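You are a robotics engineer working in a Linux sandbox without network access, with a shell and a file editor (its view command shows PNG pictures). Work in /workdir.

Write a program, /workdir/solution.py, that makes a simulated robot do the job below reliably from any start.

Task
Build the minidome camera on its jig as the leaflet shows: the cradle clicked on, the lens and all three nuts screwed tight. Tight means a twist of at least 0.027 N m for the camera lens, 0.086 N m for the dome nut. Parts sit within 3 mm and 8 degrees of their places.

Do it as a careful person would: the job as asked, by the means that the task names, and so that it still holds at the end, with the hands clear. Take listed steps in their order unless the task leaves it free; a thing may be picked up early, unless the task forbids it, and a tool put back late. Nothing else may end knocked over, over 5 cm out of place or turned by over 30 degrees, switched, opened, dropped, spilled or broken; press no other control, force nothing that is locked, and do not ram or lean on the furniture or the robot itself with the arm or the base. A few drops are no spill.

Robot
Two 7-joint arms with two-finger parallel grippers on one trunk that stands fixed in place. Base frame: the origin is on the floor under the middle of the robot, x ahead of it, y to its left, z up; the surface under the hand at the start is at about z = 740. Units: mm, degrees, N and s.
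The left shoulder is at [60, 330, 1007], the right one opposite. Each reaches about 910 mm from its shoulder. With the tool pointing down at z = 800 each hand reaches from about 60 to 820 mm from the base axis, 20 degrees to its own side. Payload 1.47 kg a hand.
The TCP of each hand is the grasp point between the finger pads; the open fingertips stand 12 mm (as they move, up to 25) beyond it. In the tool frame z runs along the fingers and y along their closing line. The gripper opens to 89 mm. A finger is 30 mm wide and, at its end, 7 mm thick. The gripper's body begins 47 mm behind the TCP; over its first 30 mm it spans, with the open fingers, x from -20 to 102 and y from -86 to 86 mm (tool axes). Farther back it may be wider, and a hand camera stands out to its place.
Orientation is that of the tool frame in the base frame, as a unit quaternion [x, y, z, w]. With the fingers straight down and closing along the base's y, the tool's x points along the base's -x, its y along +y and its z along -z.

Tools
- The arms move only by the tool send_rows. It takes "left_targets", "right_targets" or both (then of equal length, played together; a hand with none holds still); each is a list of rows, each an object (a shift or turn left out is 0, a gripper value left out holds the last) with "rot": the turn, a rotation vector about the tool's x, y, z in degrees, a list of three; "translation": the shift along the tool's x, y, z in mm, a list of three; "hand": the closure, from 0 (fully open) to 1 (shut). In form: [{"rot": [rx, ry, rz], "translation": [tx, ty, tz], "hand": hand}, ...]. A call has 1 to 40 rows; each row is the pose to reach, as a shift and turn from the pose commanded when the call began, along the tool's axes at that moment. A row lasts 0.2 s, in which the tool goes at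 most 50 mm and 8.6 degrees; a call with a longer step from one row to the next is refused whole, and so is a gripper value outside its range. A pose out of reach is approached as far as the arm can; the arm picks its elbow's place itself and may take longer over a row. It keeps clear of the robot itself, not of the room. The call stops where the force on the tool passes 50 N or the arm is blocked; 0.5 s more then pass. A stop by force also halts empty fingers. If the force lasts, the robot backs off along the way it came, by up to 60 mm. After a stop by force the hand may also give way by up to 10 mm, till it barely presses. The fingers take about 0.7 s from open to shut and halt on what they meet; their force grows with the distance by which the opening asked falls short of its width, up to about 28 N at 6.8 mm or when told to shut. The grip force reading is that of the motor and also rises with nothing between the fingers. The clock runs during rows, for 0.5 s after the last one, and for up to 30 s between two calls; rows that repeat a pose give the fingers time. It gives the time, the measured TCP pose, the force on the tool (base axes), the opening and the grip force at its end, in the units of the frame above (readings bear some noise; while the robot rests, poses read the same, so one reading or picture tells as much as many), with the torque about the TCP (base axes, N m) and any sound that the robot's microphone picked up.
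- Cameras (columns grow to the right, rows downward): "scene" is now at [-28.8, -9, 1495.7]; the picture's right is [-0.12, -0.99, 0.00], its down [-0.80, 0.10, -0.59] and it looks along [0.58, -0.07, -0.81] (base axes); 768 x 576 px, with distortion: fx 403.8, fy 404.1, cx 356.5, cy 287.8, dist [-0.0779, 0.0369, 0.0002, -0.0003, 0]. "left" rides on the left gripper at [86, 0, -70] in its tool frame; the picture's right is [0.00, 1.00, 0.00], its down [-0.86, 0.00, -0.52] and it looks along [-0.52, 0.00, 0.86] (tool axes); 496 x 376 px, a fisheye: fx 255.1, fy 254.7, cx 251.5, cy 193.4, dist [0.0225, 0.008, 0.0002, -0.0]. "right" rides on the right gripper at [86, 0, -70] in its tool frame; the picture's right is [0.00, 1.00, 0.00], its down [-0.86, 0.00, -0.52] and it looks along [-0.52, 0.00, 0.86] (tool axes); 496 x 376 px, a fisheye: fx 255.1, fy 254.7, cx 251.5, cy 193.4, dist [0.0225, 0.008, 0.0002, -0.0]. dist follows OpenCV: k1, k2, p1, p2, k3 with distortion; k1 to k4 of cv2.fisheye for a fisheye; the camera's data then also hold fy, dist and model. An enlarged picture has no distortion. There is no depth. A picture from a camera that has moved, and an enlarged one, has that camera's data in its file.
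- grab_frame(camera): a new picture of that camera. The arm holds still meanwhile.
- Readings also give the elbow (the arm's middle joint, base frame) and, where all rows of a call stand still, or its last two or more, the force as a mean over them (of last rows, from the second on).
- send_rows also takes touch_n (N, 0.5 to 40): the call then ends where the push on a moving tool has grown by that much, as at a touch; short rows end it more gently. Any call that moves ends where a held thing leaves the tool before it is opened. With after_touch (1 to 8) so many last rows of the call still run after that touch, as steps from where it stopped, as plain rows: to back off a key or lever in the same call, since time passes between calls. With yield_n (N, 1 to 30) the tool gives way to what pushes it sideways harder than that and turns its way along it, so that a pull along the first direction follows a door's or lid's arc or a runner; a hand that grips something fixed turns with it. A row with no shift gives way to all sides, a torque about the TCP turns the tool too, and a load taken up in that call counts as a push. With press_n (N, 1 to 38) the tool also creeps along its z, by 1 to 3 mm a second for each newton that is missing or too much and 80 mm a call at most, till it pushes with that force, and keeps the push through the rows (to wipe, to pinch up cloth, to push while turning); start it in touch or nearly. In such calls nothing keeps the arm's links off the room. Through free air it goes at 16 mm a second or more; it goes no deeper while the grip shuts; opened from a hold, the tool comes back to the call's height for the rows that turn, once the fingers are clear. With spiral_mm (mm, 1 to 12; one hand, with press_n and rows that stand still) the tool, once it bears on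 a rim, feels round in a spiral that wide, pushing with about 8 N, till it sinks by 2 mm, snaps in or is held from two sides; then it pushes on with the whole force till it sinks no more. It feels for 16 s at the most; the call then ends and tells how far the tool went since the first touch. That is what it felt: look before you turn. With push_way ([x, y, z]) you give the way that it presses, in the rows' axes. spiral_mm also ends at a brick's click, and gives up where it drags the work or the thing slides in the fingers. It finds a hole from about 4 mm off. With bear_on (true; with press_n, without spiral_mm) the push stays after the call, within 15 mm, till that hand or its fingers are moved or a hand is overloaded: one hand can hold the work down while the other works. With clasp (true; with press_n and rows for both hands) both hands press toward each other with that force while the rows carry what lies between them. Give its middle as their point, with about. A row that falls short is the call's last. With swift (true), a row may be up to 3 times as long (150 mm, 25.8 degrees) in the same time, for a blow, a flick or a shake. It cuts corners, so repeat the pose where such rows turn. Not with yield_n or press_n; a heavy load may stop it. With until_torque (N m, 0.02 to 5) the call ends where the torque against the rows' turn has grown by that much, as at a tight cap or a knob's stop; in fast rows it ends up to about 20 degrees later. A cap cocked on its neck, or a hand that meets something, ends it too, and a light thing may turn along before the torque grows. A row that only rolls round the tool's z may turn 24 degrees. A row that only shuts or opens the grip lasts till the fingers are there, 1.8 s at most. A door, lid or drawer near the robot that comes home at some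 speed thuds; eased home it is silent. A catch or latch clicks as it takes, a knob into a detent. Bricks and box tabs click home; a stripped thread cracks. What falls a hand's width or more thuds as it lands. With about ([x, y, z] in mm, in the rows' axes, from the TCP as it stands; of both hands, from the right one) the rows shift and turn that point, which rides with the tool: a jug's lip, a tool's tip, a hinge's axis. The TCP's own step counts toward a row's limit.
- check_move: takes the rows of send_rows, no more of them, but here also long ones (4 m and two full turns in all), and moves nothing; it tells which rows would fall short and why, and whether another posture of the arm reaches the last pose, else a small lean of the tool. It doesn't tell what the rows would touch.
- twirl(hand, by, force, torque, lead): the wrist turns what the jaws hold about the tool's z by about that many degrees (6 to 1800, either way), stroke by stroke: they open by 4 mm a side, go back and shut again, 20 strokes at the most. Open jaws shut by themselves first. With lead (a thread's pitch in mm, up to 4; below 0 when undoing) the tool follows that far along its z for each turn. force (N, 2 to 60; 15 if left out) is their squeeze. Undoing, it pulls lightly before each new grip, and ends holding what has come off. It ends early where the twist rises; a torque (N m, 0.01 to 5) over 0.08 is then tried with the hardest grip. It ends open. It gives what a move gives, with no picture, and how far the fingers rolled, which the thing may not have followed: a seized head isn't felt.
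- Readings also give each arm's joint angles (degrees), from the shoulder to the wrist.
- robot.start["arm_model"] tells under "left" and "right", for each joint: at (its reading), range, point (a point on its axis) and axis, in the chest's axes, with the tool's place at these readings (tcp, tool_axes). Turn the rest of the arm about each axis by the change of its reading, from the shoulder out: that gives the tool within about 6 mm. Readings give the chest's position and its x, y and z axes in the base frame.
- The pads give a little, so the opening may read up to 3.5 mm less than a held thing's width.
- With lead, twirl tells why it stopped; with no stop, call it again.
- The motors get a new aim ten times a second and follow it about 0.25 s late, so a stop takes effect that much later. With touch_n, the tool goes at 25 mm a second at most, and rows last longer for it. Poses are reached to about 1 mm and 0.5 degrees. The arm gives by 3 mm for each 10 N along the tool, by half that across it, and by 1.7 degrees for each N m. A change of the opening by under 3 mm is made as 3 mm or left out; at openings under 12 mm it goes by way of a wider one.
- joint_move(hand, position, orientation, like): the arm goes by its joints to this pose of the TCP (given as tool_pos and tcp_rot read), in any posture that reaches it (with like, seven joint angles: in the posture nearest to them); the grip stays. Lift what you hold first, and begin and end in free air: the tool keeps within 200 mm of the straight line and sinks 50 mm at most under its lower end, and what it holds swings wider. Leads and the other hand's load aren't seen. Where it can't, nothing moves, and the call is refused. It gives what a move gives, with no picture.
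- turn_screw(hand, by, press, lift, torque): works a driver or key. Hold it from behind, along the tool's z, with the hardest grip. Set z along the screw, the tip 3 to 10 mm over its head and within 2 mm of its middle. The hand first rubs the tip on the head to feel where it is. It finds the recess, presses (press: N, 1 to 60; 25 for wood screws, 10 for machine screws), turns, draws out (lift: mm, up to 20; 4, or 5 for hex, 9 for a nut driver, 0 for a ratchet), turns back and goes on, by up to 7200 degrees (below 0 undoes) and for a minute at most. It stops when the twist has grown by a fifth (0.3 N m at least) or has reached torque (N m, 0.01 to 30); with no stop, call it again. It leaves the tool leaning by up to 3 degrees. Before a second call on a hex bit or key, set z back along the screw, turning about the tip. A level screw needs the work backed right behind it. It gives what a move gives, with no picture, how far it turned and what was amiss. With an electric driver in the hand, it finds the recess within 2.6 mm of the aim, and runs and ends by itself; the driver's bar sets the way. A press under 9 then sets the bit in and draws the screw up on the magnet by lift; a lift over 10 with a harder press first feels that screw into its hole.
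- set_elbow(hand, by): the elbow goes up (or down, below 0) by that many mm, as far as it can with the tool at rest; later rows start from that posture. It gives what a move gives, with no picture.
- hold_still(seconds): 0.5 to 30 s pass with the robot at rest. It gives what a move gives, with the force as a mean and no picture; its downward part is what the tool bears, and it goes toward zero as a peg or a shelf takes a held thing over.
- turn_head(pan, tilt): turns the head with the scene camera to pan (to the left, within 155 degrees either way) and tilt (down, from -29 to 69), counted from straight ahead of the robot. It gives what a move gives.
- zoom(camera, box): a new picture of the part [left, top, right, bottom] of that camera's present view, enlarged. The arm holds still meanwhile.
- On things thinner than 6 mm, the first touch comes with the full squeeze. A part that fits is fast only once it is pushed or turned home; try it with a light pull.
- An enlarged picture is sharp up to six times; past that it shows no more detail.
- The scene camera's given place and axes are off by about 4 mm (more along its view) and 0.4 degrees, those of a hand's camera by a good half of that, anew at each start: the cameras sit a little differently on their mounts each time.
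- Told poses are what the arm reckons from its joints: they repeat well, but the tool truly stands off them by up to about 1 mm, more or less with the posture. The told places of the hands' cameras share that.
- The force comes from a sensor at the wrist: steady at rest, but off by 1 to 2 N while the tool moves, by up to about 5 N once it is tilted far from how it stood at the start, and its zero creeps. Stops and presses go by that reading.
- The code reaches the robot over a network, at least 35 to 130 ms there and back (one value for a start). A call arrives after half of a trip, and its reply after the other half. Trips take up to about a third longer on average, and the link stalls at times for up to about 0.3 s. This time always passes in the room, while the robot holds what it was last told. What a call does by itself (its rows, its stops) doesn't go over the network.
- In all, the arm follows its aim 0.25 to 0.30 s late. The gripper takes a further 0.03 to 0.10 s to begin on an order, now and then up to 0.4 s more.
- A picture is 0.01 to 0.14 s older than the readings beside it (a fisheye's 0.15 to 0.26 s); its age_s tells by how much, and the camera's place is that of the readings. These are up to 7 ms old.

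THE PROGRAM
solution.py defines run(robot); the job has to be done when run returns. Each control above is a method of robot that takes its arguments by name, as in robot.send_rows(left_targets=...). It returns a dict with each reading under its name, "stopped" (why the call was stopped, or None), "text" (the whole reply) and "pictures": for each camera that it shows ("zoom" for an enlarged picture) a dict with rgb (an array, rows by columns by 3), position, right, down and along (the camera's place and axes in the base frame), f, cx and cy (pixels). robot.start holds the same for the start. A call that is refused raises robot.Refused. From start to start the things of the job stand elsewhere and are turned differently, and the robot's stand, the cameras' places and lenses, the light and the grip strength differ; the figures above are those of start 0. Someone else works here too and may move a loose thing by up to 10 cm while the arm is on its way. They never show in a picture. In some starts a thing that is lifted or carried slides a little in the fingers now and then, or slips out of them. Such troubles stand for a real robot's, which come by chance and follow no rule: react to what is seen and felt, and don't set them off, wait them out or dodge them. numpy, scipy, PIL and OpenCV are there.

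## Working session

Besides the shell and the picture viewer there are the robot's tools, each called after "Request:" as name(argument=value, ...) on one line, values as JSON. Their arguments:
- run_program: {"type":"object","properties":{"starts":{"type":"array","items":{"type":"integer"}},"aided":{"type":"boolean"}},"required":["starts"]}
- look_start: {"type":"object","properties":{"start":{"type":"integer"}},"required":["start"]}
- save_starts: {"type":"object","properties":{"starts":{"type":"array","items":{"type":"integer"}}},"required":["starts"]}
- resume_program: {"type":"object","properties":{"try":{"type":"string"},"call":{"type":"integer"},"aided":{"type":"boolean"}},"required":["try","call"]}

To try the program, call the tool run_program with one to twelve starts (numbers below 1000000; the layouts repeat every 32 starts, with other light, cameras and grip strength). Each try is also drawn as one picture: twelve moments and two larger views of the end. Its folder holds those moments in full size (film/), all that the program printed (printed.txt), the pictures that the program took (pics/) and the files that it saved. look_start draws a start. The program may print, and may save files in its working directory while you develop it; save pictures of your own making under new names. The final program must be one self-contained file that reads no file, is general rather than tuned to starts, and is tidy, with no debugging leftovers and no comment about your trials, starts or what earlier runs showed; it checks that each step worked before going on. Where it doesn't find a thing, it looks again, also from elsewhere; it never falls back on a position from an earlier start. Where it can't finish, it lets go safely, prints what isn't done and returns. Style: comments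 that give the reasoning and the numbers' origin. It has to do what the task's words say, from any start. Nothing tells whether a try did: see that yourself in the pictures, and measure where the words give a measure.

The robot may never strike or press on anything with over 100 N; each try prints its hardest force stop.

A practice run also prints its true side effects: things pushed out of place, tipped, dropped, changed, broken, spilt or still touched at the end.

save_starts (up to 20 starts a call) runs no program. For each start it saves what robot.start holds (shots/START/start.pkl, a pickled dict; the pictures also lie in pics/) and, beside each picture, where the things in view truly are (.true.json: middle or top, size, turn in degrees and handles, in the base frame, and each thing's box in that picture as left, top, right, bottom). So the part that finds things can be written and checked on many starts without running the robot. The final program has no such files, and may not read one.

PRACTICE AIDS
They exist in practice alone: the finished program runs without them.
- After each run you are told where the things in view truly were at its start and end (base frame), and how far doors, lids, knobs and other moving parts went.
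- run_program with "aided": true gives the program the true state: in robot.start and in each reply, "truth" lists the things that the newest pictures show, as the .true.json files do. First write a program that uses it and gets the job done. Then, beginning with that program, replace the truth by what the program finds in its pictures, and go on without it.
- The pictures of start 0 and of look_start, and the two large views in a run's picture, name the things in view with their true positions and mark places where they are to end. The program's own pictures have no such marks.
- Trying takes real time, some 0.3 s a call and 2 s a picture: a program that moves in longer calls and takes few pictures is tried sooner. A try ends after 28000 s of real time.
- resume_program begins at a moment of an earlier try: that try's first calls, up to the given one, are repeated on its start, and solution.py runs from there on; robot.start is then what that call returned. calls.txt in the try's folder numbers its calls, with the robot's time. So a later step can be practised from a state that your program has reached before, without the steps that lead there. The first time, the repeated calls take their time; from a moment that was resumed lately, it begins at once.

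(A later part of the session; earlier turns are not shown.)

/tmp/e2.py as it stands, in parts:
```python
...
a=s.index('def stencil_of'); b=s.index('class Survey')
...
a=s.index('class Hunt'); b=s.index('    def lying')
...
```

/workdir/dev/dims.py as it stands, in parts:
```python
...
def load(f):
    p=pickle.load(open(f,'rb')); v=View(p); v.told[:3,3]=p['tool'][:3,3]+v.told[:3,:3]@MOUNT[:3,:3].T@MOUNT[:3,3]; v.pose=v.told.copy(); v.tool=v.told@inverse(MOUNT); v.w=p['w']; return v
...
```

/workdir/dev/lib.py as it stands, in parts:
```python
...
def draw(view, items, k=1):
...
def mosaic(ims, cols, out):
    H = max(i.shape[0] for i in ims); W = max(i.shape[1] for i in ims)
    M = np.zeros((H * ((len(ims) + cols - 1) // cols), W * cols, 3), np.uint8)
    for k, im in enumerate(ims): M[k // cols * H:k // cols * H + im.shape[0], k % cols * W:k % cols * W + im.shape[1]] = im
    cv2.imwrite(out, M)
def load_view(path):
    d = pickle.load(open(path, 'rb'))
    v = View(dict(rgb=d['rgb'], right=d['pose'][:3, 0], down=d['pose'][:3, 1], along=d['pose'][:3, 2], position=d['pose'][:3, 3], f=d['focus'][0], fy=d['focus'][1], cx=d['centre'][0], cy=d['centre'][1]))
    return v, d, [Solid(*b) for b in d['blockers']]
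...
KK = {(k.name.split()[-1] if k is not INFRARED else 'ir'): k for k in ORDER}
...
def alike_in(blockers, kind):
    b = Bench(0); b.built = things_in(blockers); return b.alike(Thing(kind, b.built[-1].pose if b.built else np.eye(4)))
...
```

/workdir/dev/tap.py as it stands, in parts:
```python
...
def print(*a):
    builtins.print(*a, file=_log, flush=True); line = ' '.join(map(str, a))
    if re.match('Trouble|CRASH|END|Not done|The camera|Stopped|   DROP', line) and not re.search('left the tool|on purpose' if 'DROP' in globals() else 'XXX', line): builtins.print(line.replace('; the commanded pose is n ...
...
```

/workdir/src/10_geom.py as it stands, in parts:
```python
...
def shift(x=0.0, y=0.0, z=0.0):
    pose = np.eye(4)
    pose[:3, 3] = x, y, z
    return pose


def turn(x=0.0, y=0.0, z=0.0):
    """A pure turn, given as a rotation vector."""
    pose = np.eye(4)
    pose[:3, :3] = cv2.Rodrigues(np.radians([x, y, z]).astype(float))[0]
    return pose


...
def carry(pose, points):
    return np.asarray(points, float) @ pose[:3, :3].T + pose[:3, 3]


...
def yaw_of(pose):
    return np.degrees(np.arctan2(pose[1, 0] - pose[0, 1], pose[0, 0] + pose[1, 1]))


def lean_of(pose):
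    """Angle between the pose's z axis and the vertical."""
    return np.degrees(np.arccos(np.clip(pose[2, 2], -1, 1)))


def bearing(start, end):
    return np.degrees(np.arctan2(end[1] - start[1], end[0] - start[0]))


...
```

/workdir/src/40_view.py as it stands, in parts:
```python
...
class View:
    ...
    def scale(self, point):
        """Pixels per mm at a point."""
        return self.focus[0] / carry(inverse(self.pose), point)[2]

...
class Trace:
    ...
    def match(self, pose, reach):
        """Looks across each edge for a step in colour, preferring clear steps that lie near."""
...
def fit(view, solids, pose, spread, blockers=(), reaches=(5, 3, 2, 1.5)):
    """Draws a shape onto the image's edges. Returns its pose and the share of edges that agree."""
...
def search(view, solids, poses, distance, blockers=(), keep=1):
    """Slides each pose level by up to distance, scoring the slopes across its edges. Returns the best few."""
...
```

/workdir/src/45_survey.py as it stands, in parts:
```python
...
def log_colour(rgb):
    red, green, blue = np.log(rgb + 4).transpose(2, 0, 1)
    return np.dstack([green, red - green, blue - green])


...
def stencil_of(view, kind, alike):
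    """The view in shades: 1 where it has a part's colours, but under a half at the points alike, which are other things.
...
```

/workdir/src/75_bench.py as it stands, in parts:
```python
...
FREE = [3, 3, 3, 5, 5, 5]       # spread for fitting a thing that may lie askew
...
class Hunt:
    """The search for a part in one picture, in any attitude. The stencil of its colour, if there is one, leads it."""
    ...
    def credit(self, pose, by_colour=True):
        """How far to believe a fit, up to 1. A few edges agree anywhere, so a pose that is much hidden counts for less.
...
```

```bash
cd /workdir; cat src/40_view*; cat dev/t_hunt.sh; cat dev/t_hunt.py
```

```text
# ---------------------------------------------------------------- pictures and model fitting

def camera_pose(picture):
    pose = np.eye(4)
    pose[:3] = np.column_stack([picture[key] for key in ('right', 'down', 'along', 'position')])
    pose[:3, :3] = Rotation.from_matrix(pose[:3, :3]).as_matrix()
    return pose


class View:
    """One picture with the camera that took it."""

    def __init__(self, picture):
        self.rgb = picture['rgb']
        self.pose = camera_pose(picture)
        self.focus = np.array([picture['f'], picture.get('fy', picture['f'])])
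        self.centre = np.array([picture['cx'], picture['cy']])
        self.model, self.dist = picture.get('model'), picture.get('dist')
        self.size = np.array(self.rgb.shape[1::-1])
        self.smooth = cv2.GaussianBlur(self.rgb.astype(np.float32), (0, 0), 0.9)
        # Most of any picture is plain surface, so its median slope is the slope that grain alone gives.
        self.grain = float(np.median(np.linalg.norm(self.smooth[2:] - self.smooth[:-2], axis=2))) / 2
        self.silhouettes = False       # set where only the outline of black, convex shapes is to be used

    @property
    def eye(self):
        return self.pose[:3, 3]

    def project(self, points, pose=None):
        local = carry(inverse(self.pose if pose is None else pose), np.atleast_2d(points))
        flat = local[:, :2] / np.maximum(local[:, 2:], 1e-3)
        if self.model == 'fisheye':
            off = np.hypot(*local[:, :2].T)[:, None] + 1e-9
            angle = np.arctan2(off, local[:, 2:])
            flat = local[:, :2] / off * angle * np.polyval([*self.dist[::-1], 1], angle ** 2)
        elif self.model:
            flat *= np.polyval([self.dist[4], self.dist[1], self.dist[0], 1], (flat ** 2).sum(axis=1))[:, None]
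        return flat * self.focus + self.centre

    def shows(self, pixels, margin=0):
        return np.all((pixels >= margin) & (pixels <= self.size - 1 - margin), axis=1)

    def window(self, point, radius, pose=None):
        """The box of pixels round a ball, moved to lie within the picture."""
        pose = self.pose if pose is None else pose
        half = np.clip(radius / norm(point - pose[:3, 3]) * self.focus[0], self.size[1] / 12, self.size[1] / 2 - 1)
        middle = np.clip(self.project(point, pose)[0], half, self.size - 1 - half)
        return [int(round(edge)) for edge in (*middle - half, *middle + half)]

    def scale(self, point):
        """Pixels per mm at a point."""
        return self.focus[0] / carry(inverse(self.pose), point)[2]

    def sample(self, pixels):
        """Colours at a rows x columns x 2 array of pixel positions."""
        pixels = pixels.astype(np.float32)
        return cv2.remap(self.smooth, pixels[..., 0], pixels[..., 1], cv2.INTER_LINEAR,
                         borderMode=cv2.BORDER_REPLICATE)


class Trace:
    """The visible edges of a shape in one view, each with the image edge that lies next to it."""

    def __init__(self, view, solids, pose, blockers=(), pixels_apart=5.0):
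        self.view = view
        back = inverse(pose)
        spacing = pixels_apart / view.scale(pose[:3, 3])
        self.points, self.directions = visible_edges(solids, carry(back, view.eye), spacing, moved(blockers, back))
        toward = carry(back, view.eye) - self.points
        end_on = np.abs((toward * self.directions).sum(axis=1)) > 0.95 * np.linalg.norm(toward, axis=1)
        shown = view.shows(view.project(carry(pose, self.points)), 4) & ~end_on
        self.points, self.directions = self.points[shown], self.directions[shown]
        self.lay(pose)
        if view.silhouettes:
            mask = np.zeros(view.size[::-1], np.uint8)
            for solid in moved(solids, pose) + list(blockers):
                cv2.fillConvexPoly(mask, cv2.convexHull(np.round(view.project(outline([solid]))).astype(np.int32)), 1)
            sides = [np.round(self.pixels + side * self.across).astype(int) for side in (-2, 2)]
            outer = ~np.all([mask[side[:, 1], side[:, 0]] for side in sides], axis=0)
            self.points, self.directions = self.points[outer], self.directions[outer]
            self.lay(pose)

    def lay(self, pose):
        self.pixels = self.view.project(carry(pose, self.points))
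        along = self.view.project(carry(pose, self.points + 0.1 * self.directions)) - self.pixels
        self.along = along / (np.linalg.norm(along, axis=1, keepdims=True) + 1e-9)
        self.across = self.along[:, ::-1] * [1, -1]

    def match(self, pose, reach):
        """Looks across each edge for a step in colour, preferring clear steps that lie near."""
        self.lay(pose)
        if not len(self.points):
            self.offset, self.weight, self.found = np.zeros(0), np.zeros(0), self.pixels
            return
        half = int(np.ceil(reach)) + 2
        offsets = np.arange(-half, half + 1)
        grid = self.pixels[:, None] + offsets[:, None] * self.across[:, None]
        strip = sum(self.view.sample(grid + side * self.along[:, None]) for side in (-1.5, 0.0, 1.5)) / 3
        slope = np.linalg.norm(strip[:, 2:] - strip[:, :-2], axis=2) / 2
        left, middle, right = slope[:, :-2], slope[:, 1:-1], slope[:, 2:]
        peak = (middle > left) & (middle >= right) & (middle > 2.5 * self.view.grain)
        where = offsets[2:-2] + 0.5 * (right - left) / np.maximum(2 * middle - left - right, 1e-6) * peak
        clear = middle / (middle + 6 * self.view.grain) * peak
        best = np.arange(len(where)), np.argmax(clear * np.exp(-(where / reach) ** 2), axis=1)
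        self.offset, self.weight = where[best], clear[best]
        self.found = self.pixels + self.offset[:, None] * self.across

    def misses(self, pose, camera=None):
        """Distances in pixels from the matched image edges to the shape's edges at another pose."""
        return ((self.view.project(carry(pose, self.points), camera) - self.found) * self.across).sum(axis=1)

    def support(self):
        """The share of the edges that lie on an image edge; edges that fall together in the picture count as one."""
        counts = 1 / np.maximum(1 - cdist(self.pixels, self.pixels) / 5, 0).sum(axis=1)
        return float(counts[(self.weight > 0) & (np.abs(self.offset) < 1.2)].sum() / max(counts.sum(), 1))


def adjust(traces, misses, spread, reach):
    """One robust Gauss-Newton step for misses(step), held to zero by the prior spread of each unknown."""
    spread = np.array(spread, float)
    free = np.nonzero(spread)[0]
    miss = misses(np.zeros(len(spread)))
    slopes = np.column_stack([(misses(0.01 * np.eye(len(spread))[k]) - miss) / 0.01 for k in free])
    clear = np.concatenate([trace.weight for trace in traces])
    step = np.zeros(len(free))
    for _ in range(4):
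        weight = clear / (1 + ((miss + slopes @ step) / (0.35 * reach)) ** 2) ** 2
        information = slopes.T @ (slopes * weight[:, None]) + np.diag(spread[free] ** -2.0)
        step = -np.linalg.solve(information, slopes.T @ (weight * miss))
    whole = np.zeros(len(spread))
    whole[free] = step
    return whole


def fit(view, solids, pose, spread, blockers=(), reaches=(5, 3, 2, 1.5)):
    """Draws a shape onto the image's edges. Returns its pose and the share of edges that agree."""
    for reach in reaches:
        trace = Trace(view, solids, pose, blockers)
        if len(trace.points) < 12:
            return pose, 0.0
        for _ in range(3):
            trace.match(pose, reach)
            pose = nudged(pose, adjust([trace], lambda step: trace.misses(nudged(pose, step)), spread, reach))
    trace.match(pose, reaches[-1])
    return pose, trace.support()


def search(view, solids, poses, distance, blockers=(), keep=1):
    """Slides each pose level by up to distance, scoring the slopes across its edges. Returns the best few."""
    place = poses[0][:3, 3]
    shrink = min(1.0, 2.5 / view.scale(place))      # 2.5 px a mm is fine enough to start a fit from
    per_mm = (view.project(place + np.eye(3)[:2]) - view.project(place)).T * shrink
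    half = int(distance * np.linalg.norm(per_mm, 2)) + 1
    traces = [Trace(view, solids, pose, blockers, pixels_apart=4 / shrink) for pose in poses]
    spots = [np.round((trace.pixels + 0.5) * shrink - 0.5).astype(int) for trace in traces]
    if not len(np.vstack(spots)):
        return []
    small = cv2.resize(view.smooth, None, fx=shrink, fy=shrink, interpolation=cv2.INTER_AREA)
    low, high = np.vstack(spots).min(axis=0), np.vstack(spots).max(axis=0) + 2 * half + 1
    small = cv2.copyMakeBorder(small, *[half] * 4, cv2.BORDER_REPLICATE)[low[1]:high[1], low[0]:high[0]]
    slope_x, slope_y = cv2.Sobel(small, -1, 1, 0) / 8, cv2.Sobel(small, -1, 0, 1) / 8
    layers = []
    for cosine, sine in polar(1, np.arange(12) * 15.0).T.astype(np.float32):
        across = np.linalg.norm(cosine * slope_x + sine * slope_y, axis=2)
        along = np.linalg.norm(cosine * slope_y - sine * slope_x, axis=2)
        lined_up = np.maximum(across - 1.5 * along, 0)
        layers.append(cv2.GaussianBlur(lined_up / (lined_up + 10 * view.grain), (0, 0), 1.0))
    moves = np.stack(np.meshgrid(*[np.arange(-half, half + 1)] * 2), axis=-1) @ np.linalg.inv(per_mm).T
    allowed = np.linalg.norm(moves, axis=2) <= distance
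    found = []
    for pose, trace, pixels in zip(poses, traces, spots):
        bins = np.round(np.degrees(np.arctan2(trace.across[:, 1], trace.across[:, 0])) / 15).astype(int) % 12
        score = np.zeros(allowed.shape, np.float32)
        for (column, row), k in zip(pixels - low, bins):
            score += layers[k][row:row + 2 * half + 1, column:column + 2 * half + 1]
        peaks = (score == cv2.dilate(score, np.ones((5, 5)))) & allowed
        for k in np.argsort(-score[peaks])[:keep]:
            found.append((-score[peaks][k] / max(len(bins), 12), len(found), shift(*moves[peaks][k]) @ pose))
    return [pose for _, _, pose in sorted(found)[:keep]]


def locate(view, solids, poses, distance, spread, blockers=(), keep=3):
    """Search, then fit. Returns the best pose and the share of its edges that agree with the picture."""
    fits = [fit(view, solids, pose, spread, blockers) for pose in search(view, solids, poses, distance, blockers, keep)]
    return max(fits, key=lambda found: found[1], default=(poses[0], 0.0))


def slid(view, pose, point, rise):
    """The pose slid along the line of sight to a point, until it is higher by rise."""
    along = point - view.eye
    return shift(*(along * rise / along[2])) @ pose


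def sight(view, solids, pose, distance, blockers, turns=None):
    """Locates a shape that should stand level at the height of pose; turns are the yaws to try, unless it's round.

    A camera is surest of direction and least sure of distance. So the distance is left free in the fit, and the
    shape is then slid along the line of sight back to its known height. Returns that pose, the pose as it was
    fitted, and the share of its edges that agree.
    """
    found, support = locate(view, solids, [pose @ turn(z=yaw) for yaw in turns or (0,)], distance,
                            [3, 3, 2, 0, 0, 3 if turns else 0], blockers)
    if not support:
        return pose, pose, 0.0
    seen = carry(found, Trace(view, solids, found, blockers).points).mean(axis=0)
    return slid(view, found, seen, pose[2, 3] - found[2, 3]), found, support


export OMP_NUM_THREADS=1 OPENBLAS_NUM_THREADS=1
python3 dev/t_hunt.py 0 > /tmp/h0 2>&1 & python3 dev/t_hunt.py 1 > /tmp/h1 2>&1; wait; cat /tmp/h0 /tmp/h1
"""benchmark of observe on toppled parts: t_hunt.py [part 0|1] [-v]"""
__file__='/workdir/dev/lib.py'
exec(open('/workdir/dev/lib.py').read())
import sys
K={(k.name.split()[-1] if k is not INFRARED else 'ir'):k for k in ORDER}
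CASES='''037_start1/v1004_hood 037_start1/v1007_hood 037_start1/v1102_hood 037_start1/v457_hood 037_start1/v460_hood 037_start1/v279_block 037_start1/v282_block
037_start2/v238_cradle 037_start2/v333_cradle 037_start2/v336_cradle 038_start14/v168_lens 038_start14/v172_lens 042_start32/v1001_nut 042_start32/v1004_nut 042_start32/v1157_nut 042_start32/v1160_nut
042_start32/v117_board 042_start32/v120_board 042_start32/v179_cradle 042_start32/v183_cradle 042_start32/v569_nut 042_start32/v584_nut 042_start32/v616_nut 042_start32/v676_nut 042_start32/v679_nut 042_start41/v117_ring 042_start41/v148_ring
042_start43/v258_block 042_start43/v261_block 042_start43/v328_lens 042_start43/v343_lens 042_start43/v373_lens 042_start47/v574_nut 042_start47/v577_nut 042_start47/v598_nut 042_start47/v625_nut 042_start47/v729_nut 042_start47/v733_nut
026_start10/v086_board 029_start13/v062_base 042_start47/v559_nut 042_start32/v511_nut 042_start47/v523_nut 042_start47/v541_nut 043_start43/v374_ir 043_start43/v420_ir 043_start41/v397_lens 043_start41/v376_lens'''.split()
TRUE={g[14:-4]:p for g,p,s in pickle.load(open('/tmp/askew.pkl','rb'))}
TRUE['042_start47/v559_nut']=TRUE['042_start47/v577_nut']; TRUE['042_start32/v511_nut']=shift(701.6,-97.2,761)@turn(z=75)@turn(y=90)
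TRUE['042_start47/v523_nut']=shift(638.6,-170.1,754.5)@DOWN; TRUE['042_start47/v541_nut']=shift(621.4,8.1,789)@DOWN
TRUE['043_start43/v374_ir']=TRUE['043_start43/v420_ir']=pickle.load(open('/tmp/ir.pkl','rb')); TRUE['043_start41/v397_lens']=TRUE['043_start41/v376_lens']=pickle.load(open('/tmp/lens.pkl','rb'))
NONE='043_start32/v587_nut 043_start41/v379_lens 037_start2/v291_cradle 037_start2/v309_cradle 037_start2/v435_block 037_start2/v498_block 042_start32/v176_cradle 042_start43/v249_block'.split()
part=int(sys.argv[1]); res=[]; T=0
for i,c in list(enumerate(CASES+NONE))[part::2]:
    v,d,bl=load_view('/workdir/runs/%s.pkl'%c); k=K[d['name']]; rng=np.random.default_rng(i); marks=''
    rests=new_rests(d['rests']); st=stencil_of(v,k,alike_in(bl,k))
    for rep in range(1):
        if c in CASES:
            true=Thing(k,TRUE[c]); off=polar(rng.uniform(2,10 if d['distance']<20 else 28),rng.uniform(0,360))
            t=Thing(k,upright([*(true.middle()[:2]+off),752 if carry(true.pose,k.points)[:,2].min()>750 else 740],yaw_of(true.pose) if lean_of(true.pose)<30 else 0))
        else: t=Thing(k,d['before'].copy())
        t.sure=d['distance']<20; c0=time.process_time(); ok=t.observe(v,d['distance'],bl,rests,st); T+=time.process_time()-c0
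        if c in NONE: m='F' if ok else 'n'
        elif not ok: m='-'
        else:
            cos=t.pose[:3,2]@true.pose[:3,2]; m='+' if norm(t.middle()-true.middle())<4 and (abs(cos) if k is HOOD else cos)>0.98 else 'W'
        marks+=m
    res.append(marks)
    if set(marks)-set('+n'): print(c,d['distance'],len(rests),marks)
s=''.join(res); print({m:s.count(m) for m in '+-WnF'},'%.0fs'%T)
```

```bash
cd /workdir; cat > /tmp/d7.py <<'E'
__file__='/workdir/dev/lib.py'
exec(open('dev/lib.py').read())
import sys
ims=[]
for c in ['044_start41/v196_cradle','044_start41/v202_cradle','044_start41/v245_cradle']:
    v,d,bl=load_view('runs/%s.pkl'%c); k=KK[d['name']]
    st=stencil_of(v,k,alike_in(bl,k)); h=Hunt(v,k,k.solids,bl,st); print(c,d['rests'],d['distance'],v.scale(np.array([649,-21,780.])))
    poses=[shift(649,-21,780)@turn(z=hd)@turn(y=l)@shift(z=-9.5) for hd in range(0,360,10) for l in (70,80,90,100)]
    starts=search(v,k.solids,poses,6,bl,keep=12)
    fits=sorted([fit(v,k.solids,s,FREE,bl) for s in starts],key=lambda f:-f[1])
    for p,s in fits[:4]: print('  ',carry(p,[0,0,9.5]).round(1),'lean %.0f head %.0f sup %.2f credit %.2f %.2f'%(lean_of(p),bearing((0,0),p[:2,2]),s,h.credit(p),h.credit(p,False)), carry(p,k.points)[:,2].min().round())
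    ims+=[draw(v,[(k.solids,fits[0][0],bl)]), np.uint8(st.smooth*200)]
mosaic([cv2.resize(i,(450,450)) for i in ims],3,'pics/a.png')
E
OMP_NUM_THREADS=1 python3 /tmp/d7.py
```

```text
044_start41/v196_cradle [740. 752. 764. 776. 788.] 16.465180361560904 5.418860499435878
   [648.6 -21.8 779.3] lean 72 head 93 sup 0.64 credit 0.60 1.00 765.0
   [648.7 -22.5 782. ] lean 80 head 94 sup 0.48 credit 0.60 1.00 767.0
   [646.6 -16.2 779.4] lean 81 head 92 sup 0.39 credit 0.59 0.99 765.0
   [648.1 -15.1 781.6] lean 100 head 93 sup 0.39 credit 0.60 1.00 765.0
044_start41/v202_cradle [740. 752. 764. 776. 788.] 16.465180361560904 5.352497338598412
   [648.6 -21.6 779.8] lean 73 head 93 sup 0.64 credit 0.60 1.00 765.0
   [645.9 -15.6 782.8] lean 99 head 93 sup 0.51 credit 0.60 1.00 767.0
   [648.8 -22.5 781.7] lean 80 head 94 sup 0.51 credit 0.60 1.00 767.0
   [648.8 -21.1 779.9] lean 72 head 102 sup 0.39 credit 0.60 1.00 765.0
044_start41/v245_cradle [740. 752. 764. 776. 788.] 40 3.2845511837554366
   [648.4 -29.1 789. ] lean 87 head 96 sup 0.70 credit 0.60 1.00 773.0
   [648.5 -21.7 781.4] lean 74 head 93 sup 0.69 credit 0.60 1.00 767.0
   [648.5 -21.7 781.4] lean 74 head 93 sup 0.69 credit 0.60 1.00 767.0
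   [648.5 -21.7 781.4] lean 74 head 93 sup 0.68 credit 0.60 1.00 767.0
```

View /workdir/pics/a.png

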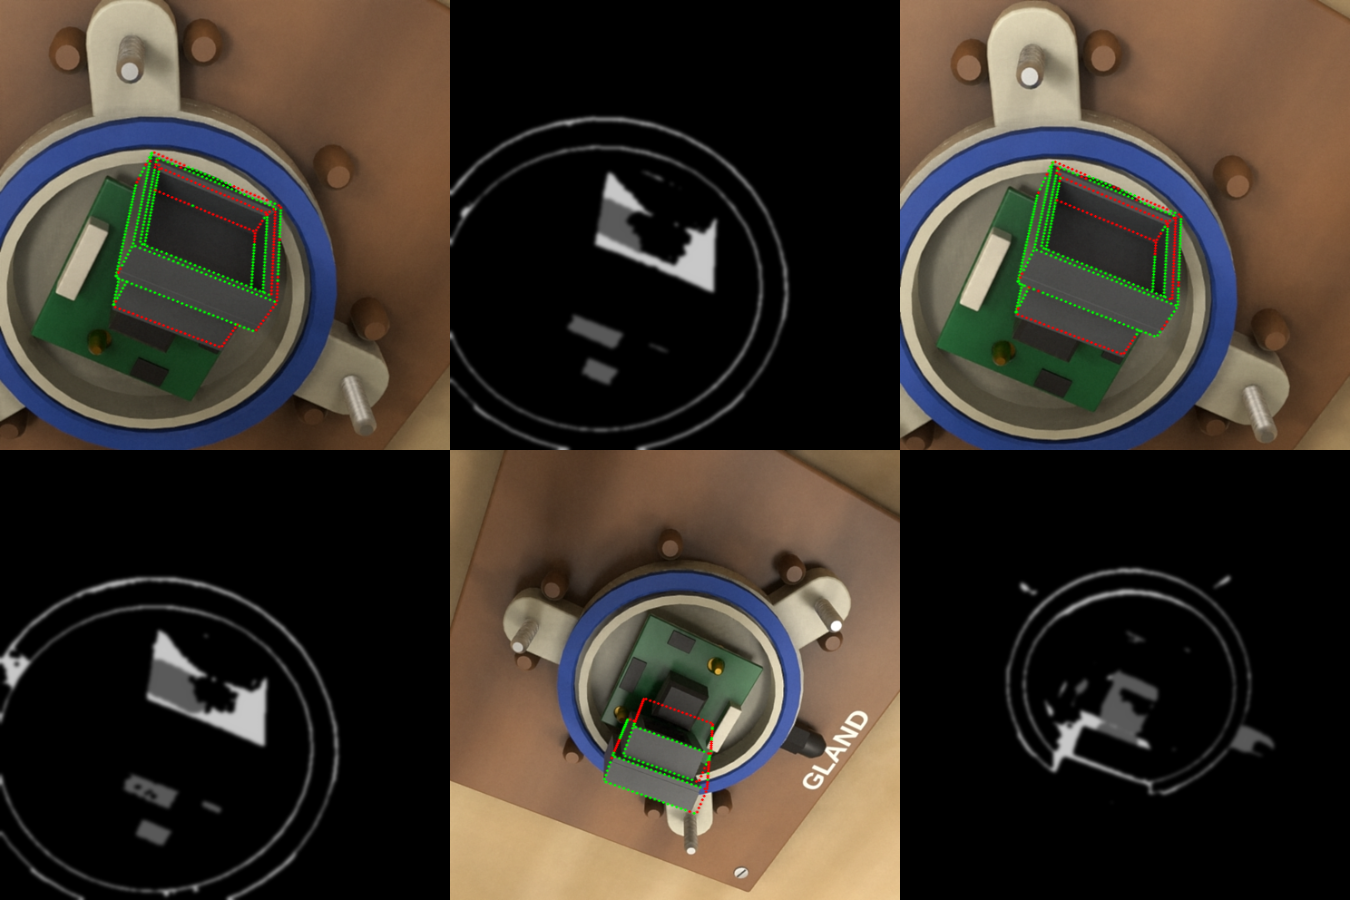

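```bash
cd /workdir; cat > /tmp/d8.py <<'E'
__file__='/workdir/dev/lib.py'
exec(open('dev/lib.py').read())
import sys,glob,re
for run in sys.argv[1:]:
    side={}; last='?'
    for l in open('runs/%s/log.txt'%run):
        m=re.match(r' +(\d+) +\d+s ([lr]) ',l)
        if m: last=m.group(2)
        m=re.match(r' +(?:see|sight) (\d+) ',l)
        if m: side[int(m.group(1))]=last
    print(run)
    for f in sorted(glob.glob('runs/%s/v*.pkl'%run))[:34]:
        d=pickle.load(open(f,'rb')); n=int(re.search(r'/v(\d+)',f).group(1))
        c=log_colour(cv2.GaussianBlur(d['rgb'].astype(np.float32),(0,0),.9))
        print('  ',side.get(n),f.split('/')[-1],d['at'][:2,3].round(),np.median(c,axis=(0,1)).round(2))
E
python3 /tmp/d8.py 044_start41 044_start45; ls runs/044_start41/pics | head -20
```

```text
044_start41
   r v016_jig.pkl [650. -40.] [ 4.92  0.19 -0.36]
   r v037_base.pkl [435.  48.] [ 5.12  0.18 -0.34]
   r v039_base.pkl [435.  48.] [ 5.01  0.18 -0.34]
   r v044_base.pkl [648. -40.] [ 4.66  0.18 -0.33]
   r v044_jig.pkl [650. -39.] [ 4.66  0.18 -0.33]
   r v049_base.pkl [648. -39.] [ 4.53  0.19 -0.31]
   l v054_ring.pkl [748. 152.] [ 4.84  0.14 -0.34]
   l v056_ring.pkl [748. 152.] [ 4.65  0.15 -0.34]
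   r v077_ring.pkl [655. -23.] [ 4.64  0.23 -0.32]
   r v080_ring.pkl [654. -23.] [ 4.8   0.18 -0.25]
   r v082_ring.pkl [654. -23.] [ 4.42  0.17 -0.3 ]
   r v096_ring.pkl [479.  60.] [ 5.16  0.17 -0.33]
   r v098_ring.pkl [479.  60.] [ 4.83  0.18 -0.34]
   r v103_base.pkl [647. -39.] [ 4.54  0.17 -0.3 ]
   r v103_ring.pkl [646. -38.] [ 4.54  0.17 -0.3 ]
   r v108_ring.pkl [648. -39.] [ 4.5   0.17 -0.28]
   l v113_board.pkl [639. 239.] [ 5.02  0.14 -0.36]
   l v115_board.pkl [639. 240.] [ 4.75  0.15 -0.37]
   r v136_board.pkl [646. -31.] [ 4.61  0.22 -0.33]
   r v139_board.pkl [645. -29.] [ 4.68  0.18 -0.27]
   r v141_board.pkl [645. -29.] [ 4.13  0.15 -0.31]
   r v156_board.pkl [477.  54.] [ 4.99  0.18 -0.36]
   r v158_board.pkl [477.  54.] [ 4.69  0.19 -0.37]
   r v163_base.pkl [647. -40.] [ 4.18  0.18 -0.31]
   r v163_board.pkl [647. -40.] [ 4.18  0.18 -0.31]
   r v168_board.pkl [647. -39.] [ 4.16  0.1  -0.26]
   l v173_cradle.pkl [567. 289.] [ 5.02  0.13 -0.33]
   l v175_cradle.pkl [567. 289.] [ 4.48  0.15 -0.35]
   r v196_cradle.pkl [649. -21.] [ 4.35  0.08 -0.25]
   r v197_cradle.pkl [ 592. -159.] [ 4.51  0.21 -0.38]
   r v198_cradle.pkl [649. -31.] [ 4.6   0.24 -0.32]
   r v202_cradle.pkl [649. -22.] [ 4.49  0.07 -0.24]
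   r v203_cradle.pkl [ 595. -165.] [ 4.45  0.21 -0.39]
   r v204_cradle.pkl [645.  -5.] [ 4.62  0.24 -0.32]
044_start45
   r v016_jig.pkl [ 649. -142.] [ 4.92  0.2  -0.39]
   r v037_base.pkl [ 446. -119.] [ 5.08  0.18 -0.35]
   r v039_base.pkl [ 446. -119.] [ 4.96  0.18 -0.35]
   r v044_base.pkl [ 647. -139.] [ 5.03  0.18 -0.32]
   r v044_jig.pkl [ 648. -141.] [ 5.03  0.18 -0.32]
   r v049_base.pkl [ 648. -138.] [ 4.64  0.22 -0.36]
   l v054_ring.pkl [747.  52.] [ 4.9   0.17 -0.32]
   l v056_ring.pkl [748.  52.] [ 4.71  0.18 -0.33]
   l v076_ring.pkl [748.  67.] [ 4.81  0.18 -0.34]
   l v078_ring.pkl [749.  67.] [ 4.6   0.19 -0.36]
   r v099_ring.pkl [667. -64.] [ 4.91  0.18 -0.33]
   r v100_ring.pkl [667. -63.] [ 4.86  0.18 -0.33]
   r v103_ring.pkl [667. -65.] [ 4.55  0.21 -0.39]
   r v105_ring.pkl [667. -66.] [ 4.26  0.21 -0.4 ]
   l v110_ring.pkl [667. -66.] [ 4.82  0.17 -0.33]
   l v112_ring.pkl [667. -66.] [ 4.54  0.18 -0.34]
   r v127_ring.pkl [560.  59.] [ 4.99  0.19 -0.37]
   r v129_ring.pkl [561.  59.] [ 4.73  0.2  -0.38]
   r v134_base.pkl [ 648. -139.] [ 4.7   0.2  -0.33]
   r v134_ring.pkl [ 649. -140.] [ 4.7   0.2  -0.33]
   r v139_ring.pkl [ 649. -138.] [ 4.55  0.21 -0.3 ]
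   l v144_board.pkl [639. 147.] [ 5.06  0.17 -0.34]
   l v146_board.pkl [640. 148.] [ 4.72  0.18 -0.35]
   r v159_board.pkl [560.  60.] [ 5.05  0.18 -0.36]
   r v161_board.pkl [560.  61.] [ 4.62  0.21 -0.38]
   r v182_board.pkl [ 644. -128.] [ 4.58  0.23 -0.35]
   r v185_board.pkl [ 645. -127.] [ 4.72  0.18 -0.27]
   r v187_board.pkl [ 644. -127.] [ 4.42  0.15 -0.3 ]
   r v201_board.pkl [482. -93.] [ 4.94  0.19 -0.37]
   r v203_board.pkl [482. -92.] [ 4.48  0.21 -0.39]
   r v208_base.pkl [ 648. -138.] [ 4.12  0.21 -0.35]
   r v208_board.pkl [ 648. -138.] [ 4.12  0.21 -0.35]
   r v213_board.pkl [ 647. -137.] [ 4.27  0.11 -0.28]
   l v218_cradle.pkl [783. 252.] [ 4.82  0.17 -0.31]
000_left.json
000_left.png
000_right.json
000_right.png
000_scene.json
000_scene.png
005_scene.json
005_scene.png
006_zoom.json
006_zoom.png
007_zoom.json
007_zoom.png
008_zoom.json
008_zoom.png
009_zoom.json
009_zoom.png
010_zoom.json
010_zoom.png
011_zoom.json
011_zoom.png
```

```bash
cd /workdir; cat dev/lib.py | tail -42; cat > /tmp/d7.py <<'E'
__file__='/workdir/dev/lib.py'
exec(open('dev/lib.py').read())
import sys
ims=[]
for c in ['044_start43/v160_board','044_start43/v202_board']:
    v,d,bl=load_view('runs/%s.pkl'%c); k=KK[d['name']]
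    h=Hunt(v,k,k.solids,bl,None); print(c,d['rests'],d['distance'],yaw_of(d['before']),v.scale(np.array([598,-15,767.])))
    poses=[shift(598,-15,767)@turn(z=hd)@turn(y=l)@turn(z=y-hd)@shift(z=-6) for hd in range(120,240,20) for l in (15,22,30) for y in range(-40,41,5)]
    starts=search(v,k.solids,poses,6,bl,keep=12)
    fits=sorted([fit(v,k.solids,s,FREE,bl) for s in starts],key=lambda f:-f[1])
    for p,s in fits[:4]: print('  ',carry(p,[0,0,6]).round(1),'lean %.0f head %.0f yaw %.0f sup %.2f credit %.2f %.2f'%(lean_of(p),bearing((0,0),p[:2,2]),yaw_of(p),s,h.credit(p),h.credit(p,False)), carry(p,k.points)[:,2].min().round())
    ims+=[draw(v,[(k.solids,fits[0][0],bl)])]
    pickle.dump(fits[0][0],open('/tmp/board43.pkl','wb'))
for c in ['044_start45/v687_cover','044_start45/v696_cover','044_start45/v661_cover']:
    v,d,bl=load_view('runs/%s.pkl'%c); k=KK[d['name']]
    h=Hunt(v,k,k.solids,bl,None); print(c,d['rests'],d['distance'],yaw_of(d['before']),v.scale(np.array([510,-188,765.])))
    c0=time.process_time()
    poses=[shift(510,-188,770)@turn(z=hd)@turn(y=l)@turn(z=y)@shift(z=-27.7) for hd in range(0,360,15) for l in (110,120,130,140) for y in range(0,120,15)]
    starts=search(v,k.solids,poses,22,bl,keep=12)
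    fits=sorted([fit(v,k.solids,s,FREE,bl) for s in starts],key=lambda f:-f[1])
    for p,s in fits[:4]: print('  ',carry(p,[0,0,27.7]).round(1),'lean %.0f head %.0f spin %.0f sup %.2f credit %.2f %.2f'%(lean_of(p),bearing((0,0),p[:2,2]),bearing((0,0),-p[2,:2]),s,h.credit(p),h.credit(p,False)), carry(p,k.points)[:,2].min().round(),time.process_time()-c0)
    ims+=[draw(v,[(k.solids,fits[0][0],bl)])]
    if '696' in c: pickle.dump(fits[0][0],open('/tmp/cover45.pkl','wb'))
mosaic([cv2.resize(i,(450,450)) for i in ims],3,'pics/a.png')
E
OMP_NUM_THREADS=1 python3 /tmp/d7.py
```

```text
import glob, pickle, os, time, json
from scipy.optimize import least_squares
_here = os.path.dirname(os.path.abspath(__file__))
for _f in sorted(glob.glob(_here + '/../src/[0-9]*.py')): exec(compile(open(_f).read(), _f, 'exec'))
np.set_printoptions(precision=2, suppress=True, linewidth=170)
def draw(view, items, k=1):
    im = cv2.resize(view.rgb[:, :, ::-1], None, fx=k, fy=k, interpolation=cv2.INTER_CUBIC)
    for solids, pose, blockers in items:
        t = Trace(view, solids, pose, blockers)
        if not len(t.points): continue
        t.match(pose, 1.5)
        for p, w, o in zip(t.pixels, t.weight, t.offset):
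            cv2.circle(im, tuple(np.round(((p + .5) * k - .5) * 16).astype(int)), 14, (0, 255, 0) if w > 0 and abs(o) < 1.2 else (0, 0, 255), -1, cv2.LINE_AA, 4)
    return im
def mosaic(ims, cols, out):
    H = max(i.shape[0] for i in ims); W = max(i.shape[1] for i in ims)
    M = np.zeros((H * ((len(ims) + cols - 1) // cols), W * cols, 3), np.uint8)
    for k, im in enumerate(ims): M[k // cols * H:k // cols * H + im.shape[0], k % cols * W:k % cols * W + im.shape[1]] = im
    cv2.imwrite(out, M)
def load_view(path):
    d = pickle.load(open(path, 'rb'))
    v = View(dict(rgb=d['rgb'], right=d['pose'][:3, 0], down=d['pose'][:3, 1], along=d['pose'][:3, 2], position=d['pose'][:3, 3], f=d['focus'][0], fy=d['focus'][1], cx=d['centre'][0], cy=d['centre'][1]))
    return v, d, [Solid(*b) for b in d['blockers']]
SHAPES = {(k.name.split()[-1] if k is not INFRARED else 'ir'): k.solids for k in ORDER}; SHAPES['jig'] = JIG
KK = {(k.name.split()[-1] if k is not INFRARED else 'ir'): k for k in ORDER}
def things_in(blockers):
    """recovers the known things from recorded blockers"""
    out = []
    for s in blockers:
        for k in set(ORDER):
            f = k.solids[1 if k is CRADLE else 2 if k is BLOCK else 0]
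            if f.profile.shape == s.profile.shape and np.allclose(f.profile, s.profile, atol=0.9) and np.allclose(f.core, s.core): out.append(Thing(k, s.at @ inverse(f.at)))
    return out
def alike_in(blockers, kind):
    b = Bench(0); b.built = things_in(blockers); return b.alike(Thing(kind, b.built[-1].pose if b.built else np.eye(4)))
def new_rests(rests):
    rests = np.array(rests, float)
    return rests[:2] if len(rests) == 4 and rests[2] == 760 else np.r_[740, np.arange(752, rests[-1] + 5, 12)] if len(rests) > 2 and rests[2] == 760 else rests
044_start43/v160_board [740. 752. 764. 776. 788.] 40 20.781075293811444 2.7000105906493403
   [596.9 -16.7 765.3] lean 28 head 158 yaw -22 sup 0.77 credit 1.00 1.00 750.0
   [596.9 -16.7 765.3] lean 28 head 158 yaw -22 sup 0.77 credit 1.00 1.00 750.0
   [596.9 -16.7 765.3] lean 28 head 158 yaw -22 sup 0.77 credit 1.00 1.00 750.0
   [596.9 -16.7 765.3] lean 28 head 158 yaw -22 sup 0.77 credit 1.00 1.00 750.0
044_start43/v202_board [740. 752. 764. 776. 788.] 40 20.781075293811444 3.055846443424075
   [598.3 -14.9 765.6] lean 28 head 158 yaw -22 sup 0.85 credit 1.00 1.00 751.0
   [598.3 -14.9 765.6] lean 28 head 158 yaw -22 sup 0.85 credit 1.00 1.00 751.0
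   [598.3 -14.9 765.6] lean 28 head 158 yaw -22 sup 0.85 credit 1.00 1.00 751.0
   [598.3 -14.9 765.6] lean 28 head 158 yaw -22 sup 0.85 credit 1.00 1.00 751.0
044_start45/v687_cover [740. 752.] 40 75.33161974169842 1.6545639243049584
   [ 518.9 -184.4  769. ] lean 116 head -59 spin -30 sup 0.54 credit 1.00 1.00 728.0 12.495748743
   [ 518.7 -184.3  767.6] lean 112 head -58 spin -60 sup 0.53 credit 1.00 1.00 736.0 12.527306075999999
   [ 518.8 -184.5  767.4] lean 113 head -59 spin -47 sup 0.51 credit 1.00 1.00 734.0 12.558852127999998
   [ 519.1 -184.7  769.3] lean 119 head -59 spin -59 sup 0.50 credit 1.00 1.00 737.0 12.59056927
044_start45/v696_cover [740. 752.] 40 54.71799498843601 1.641503292118961
   [ 519.3 -184.9  768.2] lean 119 head -59 spin -60 sup 0.53 credit 1.00 1.00 736.0 12.589600699000002
   [ 519.2 -184.8  768.5] lean 119 head -59 spin -47 sup 0.52 credit 1.00 1.00 736.0 12.620497171000004
   [ 518.9 -184.7  767. ] lean 114 head -60 spin -45 sup 0.52 credit 1.00 1.00 733.0 12.651406463
   [ 518.7 -184.4  768. ] lean 113 head -59 spin -59 sup 0.49 credit 1.00 1.00 736.0 12.682145134999999
044_start45/v661_cover [740. 752.] 40 97.49210200331689 1.6703391978066335
   [ 518.9 -184.5  768.1] lean 115 head -60 spin -47 sup 0.58 credit 1.00 1.00 736.0 22.068680246
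   [ 518.4 -184.8  766.9] lean 114 head -57 spin -64 sup 0.50 credit 1.00 1.00 735.0 22.184378650999996
   [ 519.3 -187.9  768.7] lean 111 head -61 spin -46 sup 0.46 credit 1.00 1.00 733.0 22.300449604999997
   [ 519.8 -185.3  766.2] lean 120 head -59 spin -60 sup 0.45 credit 1.00 1.00 734.0 22.420229570999993
```

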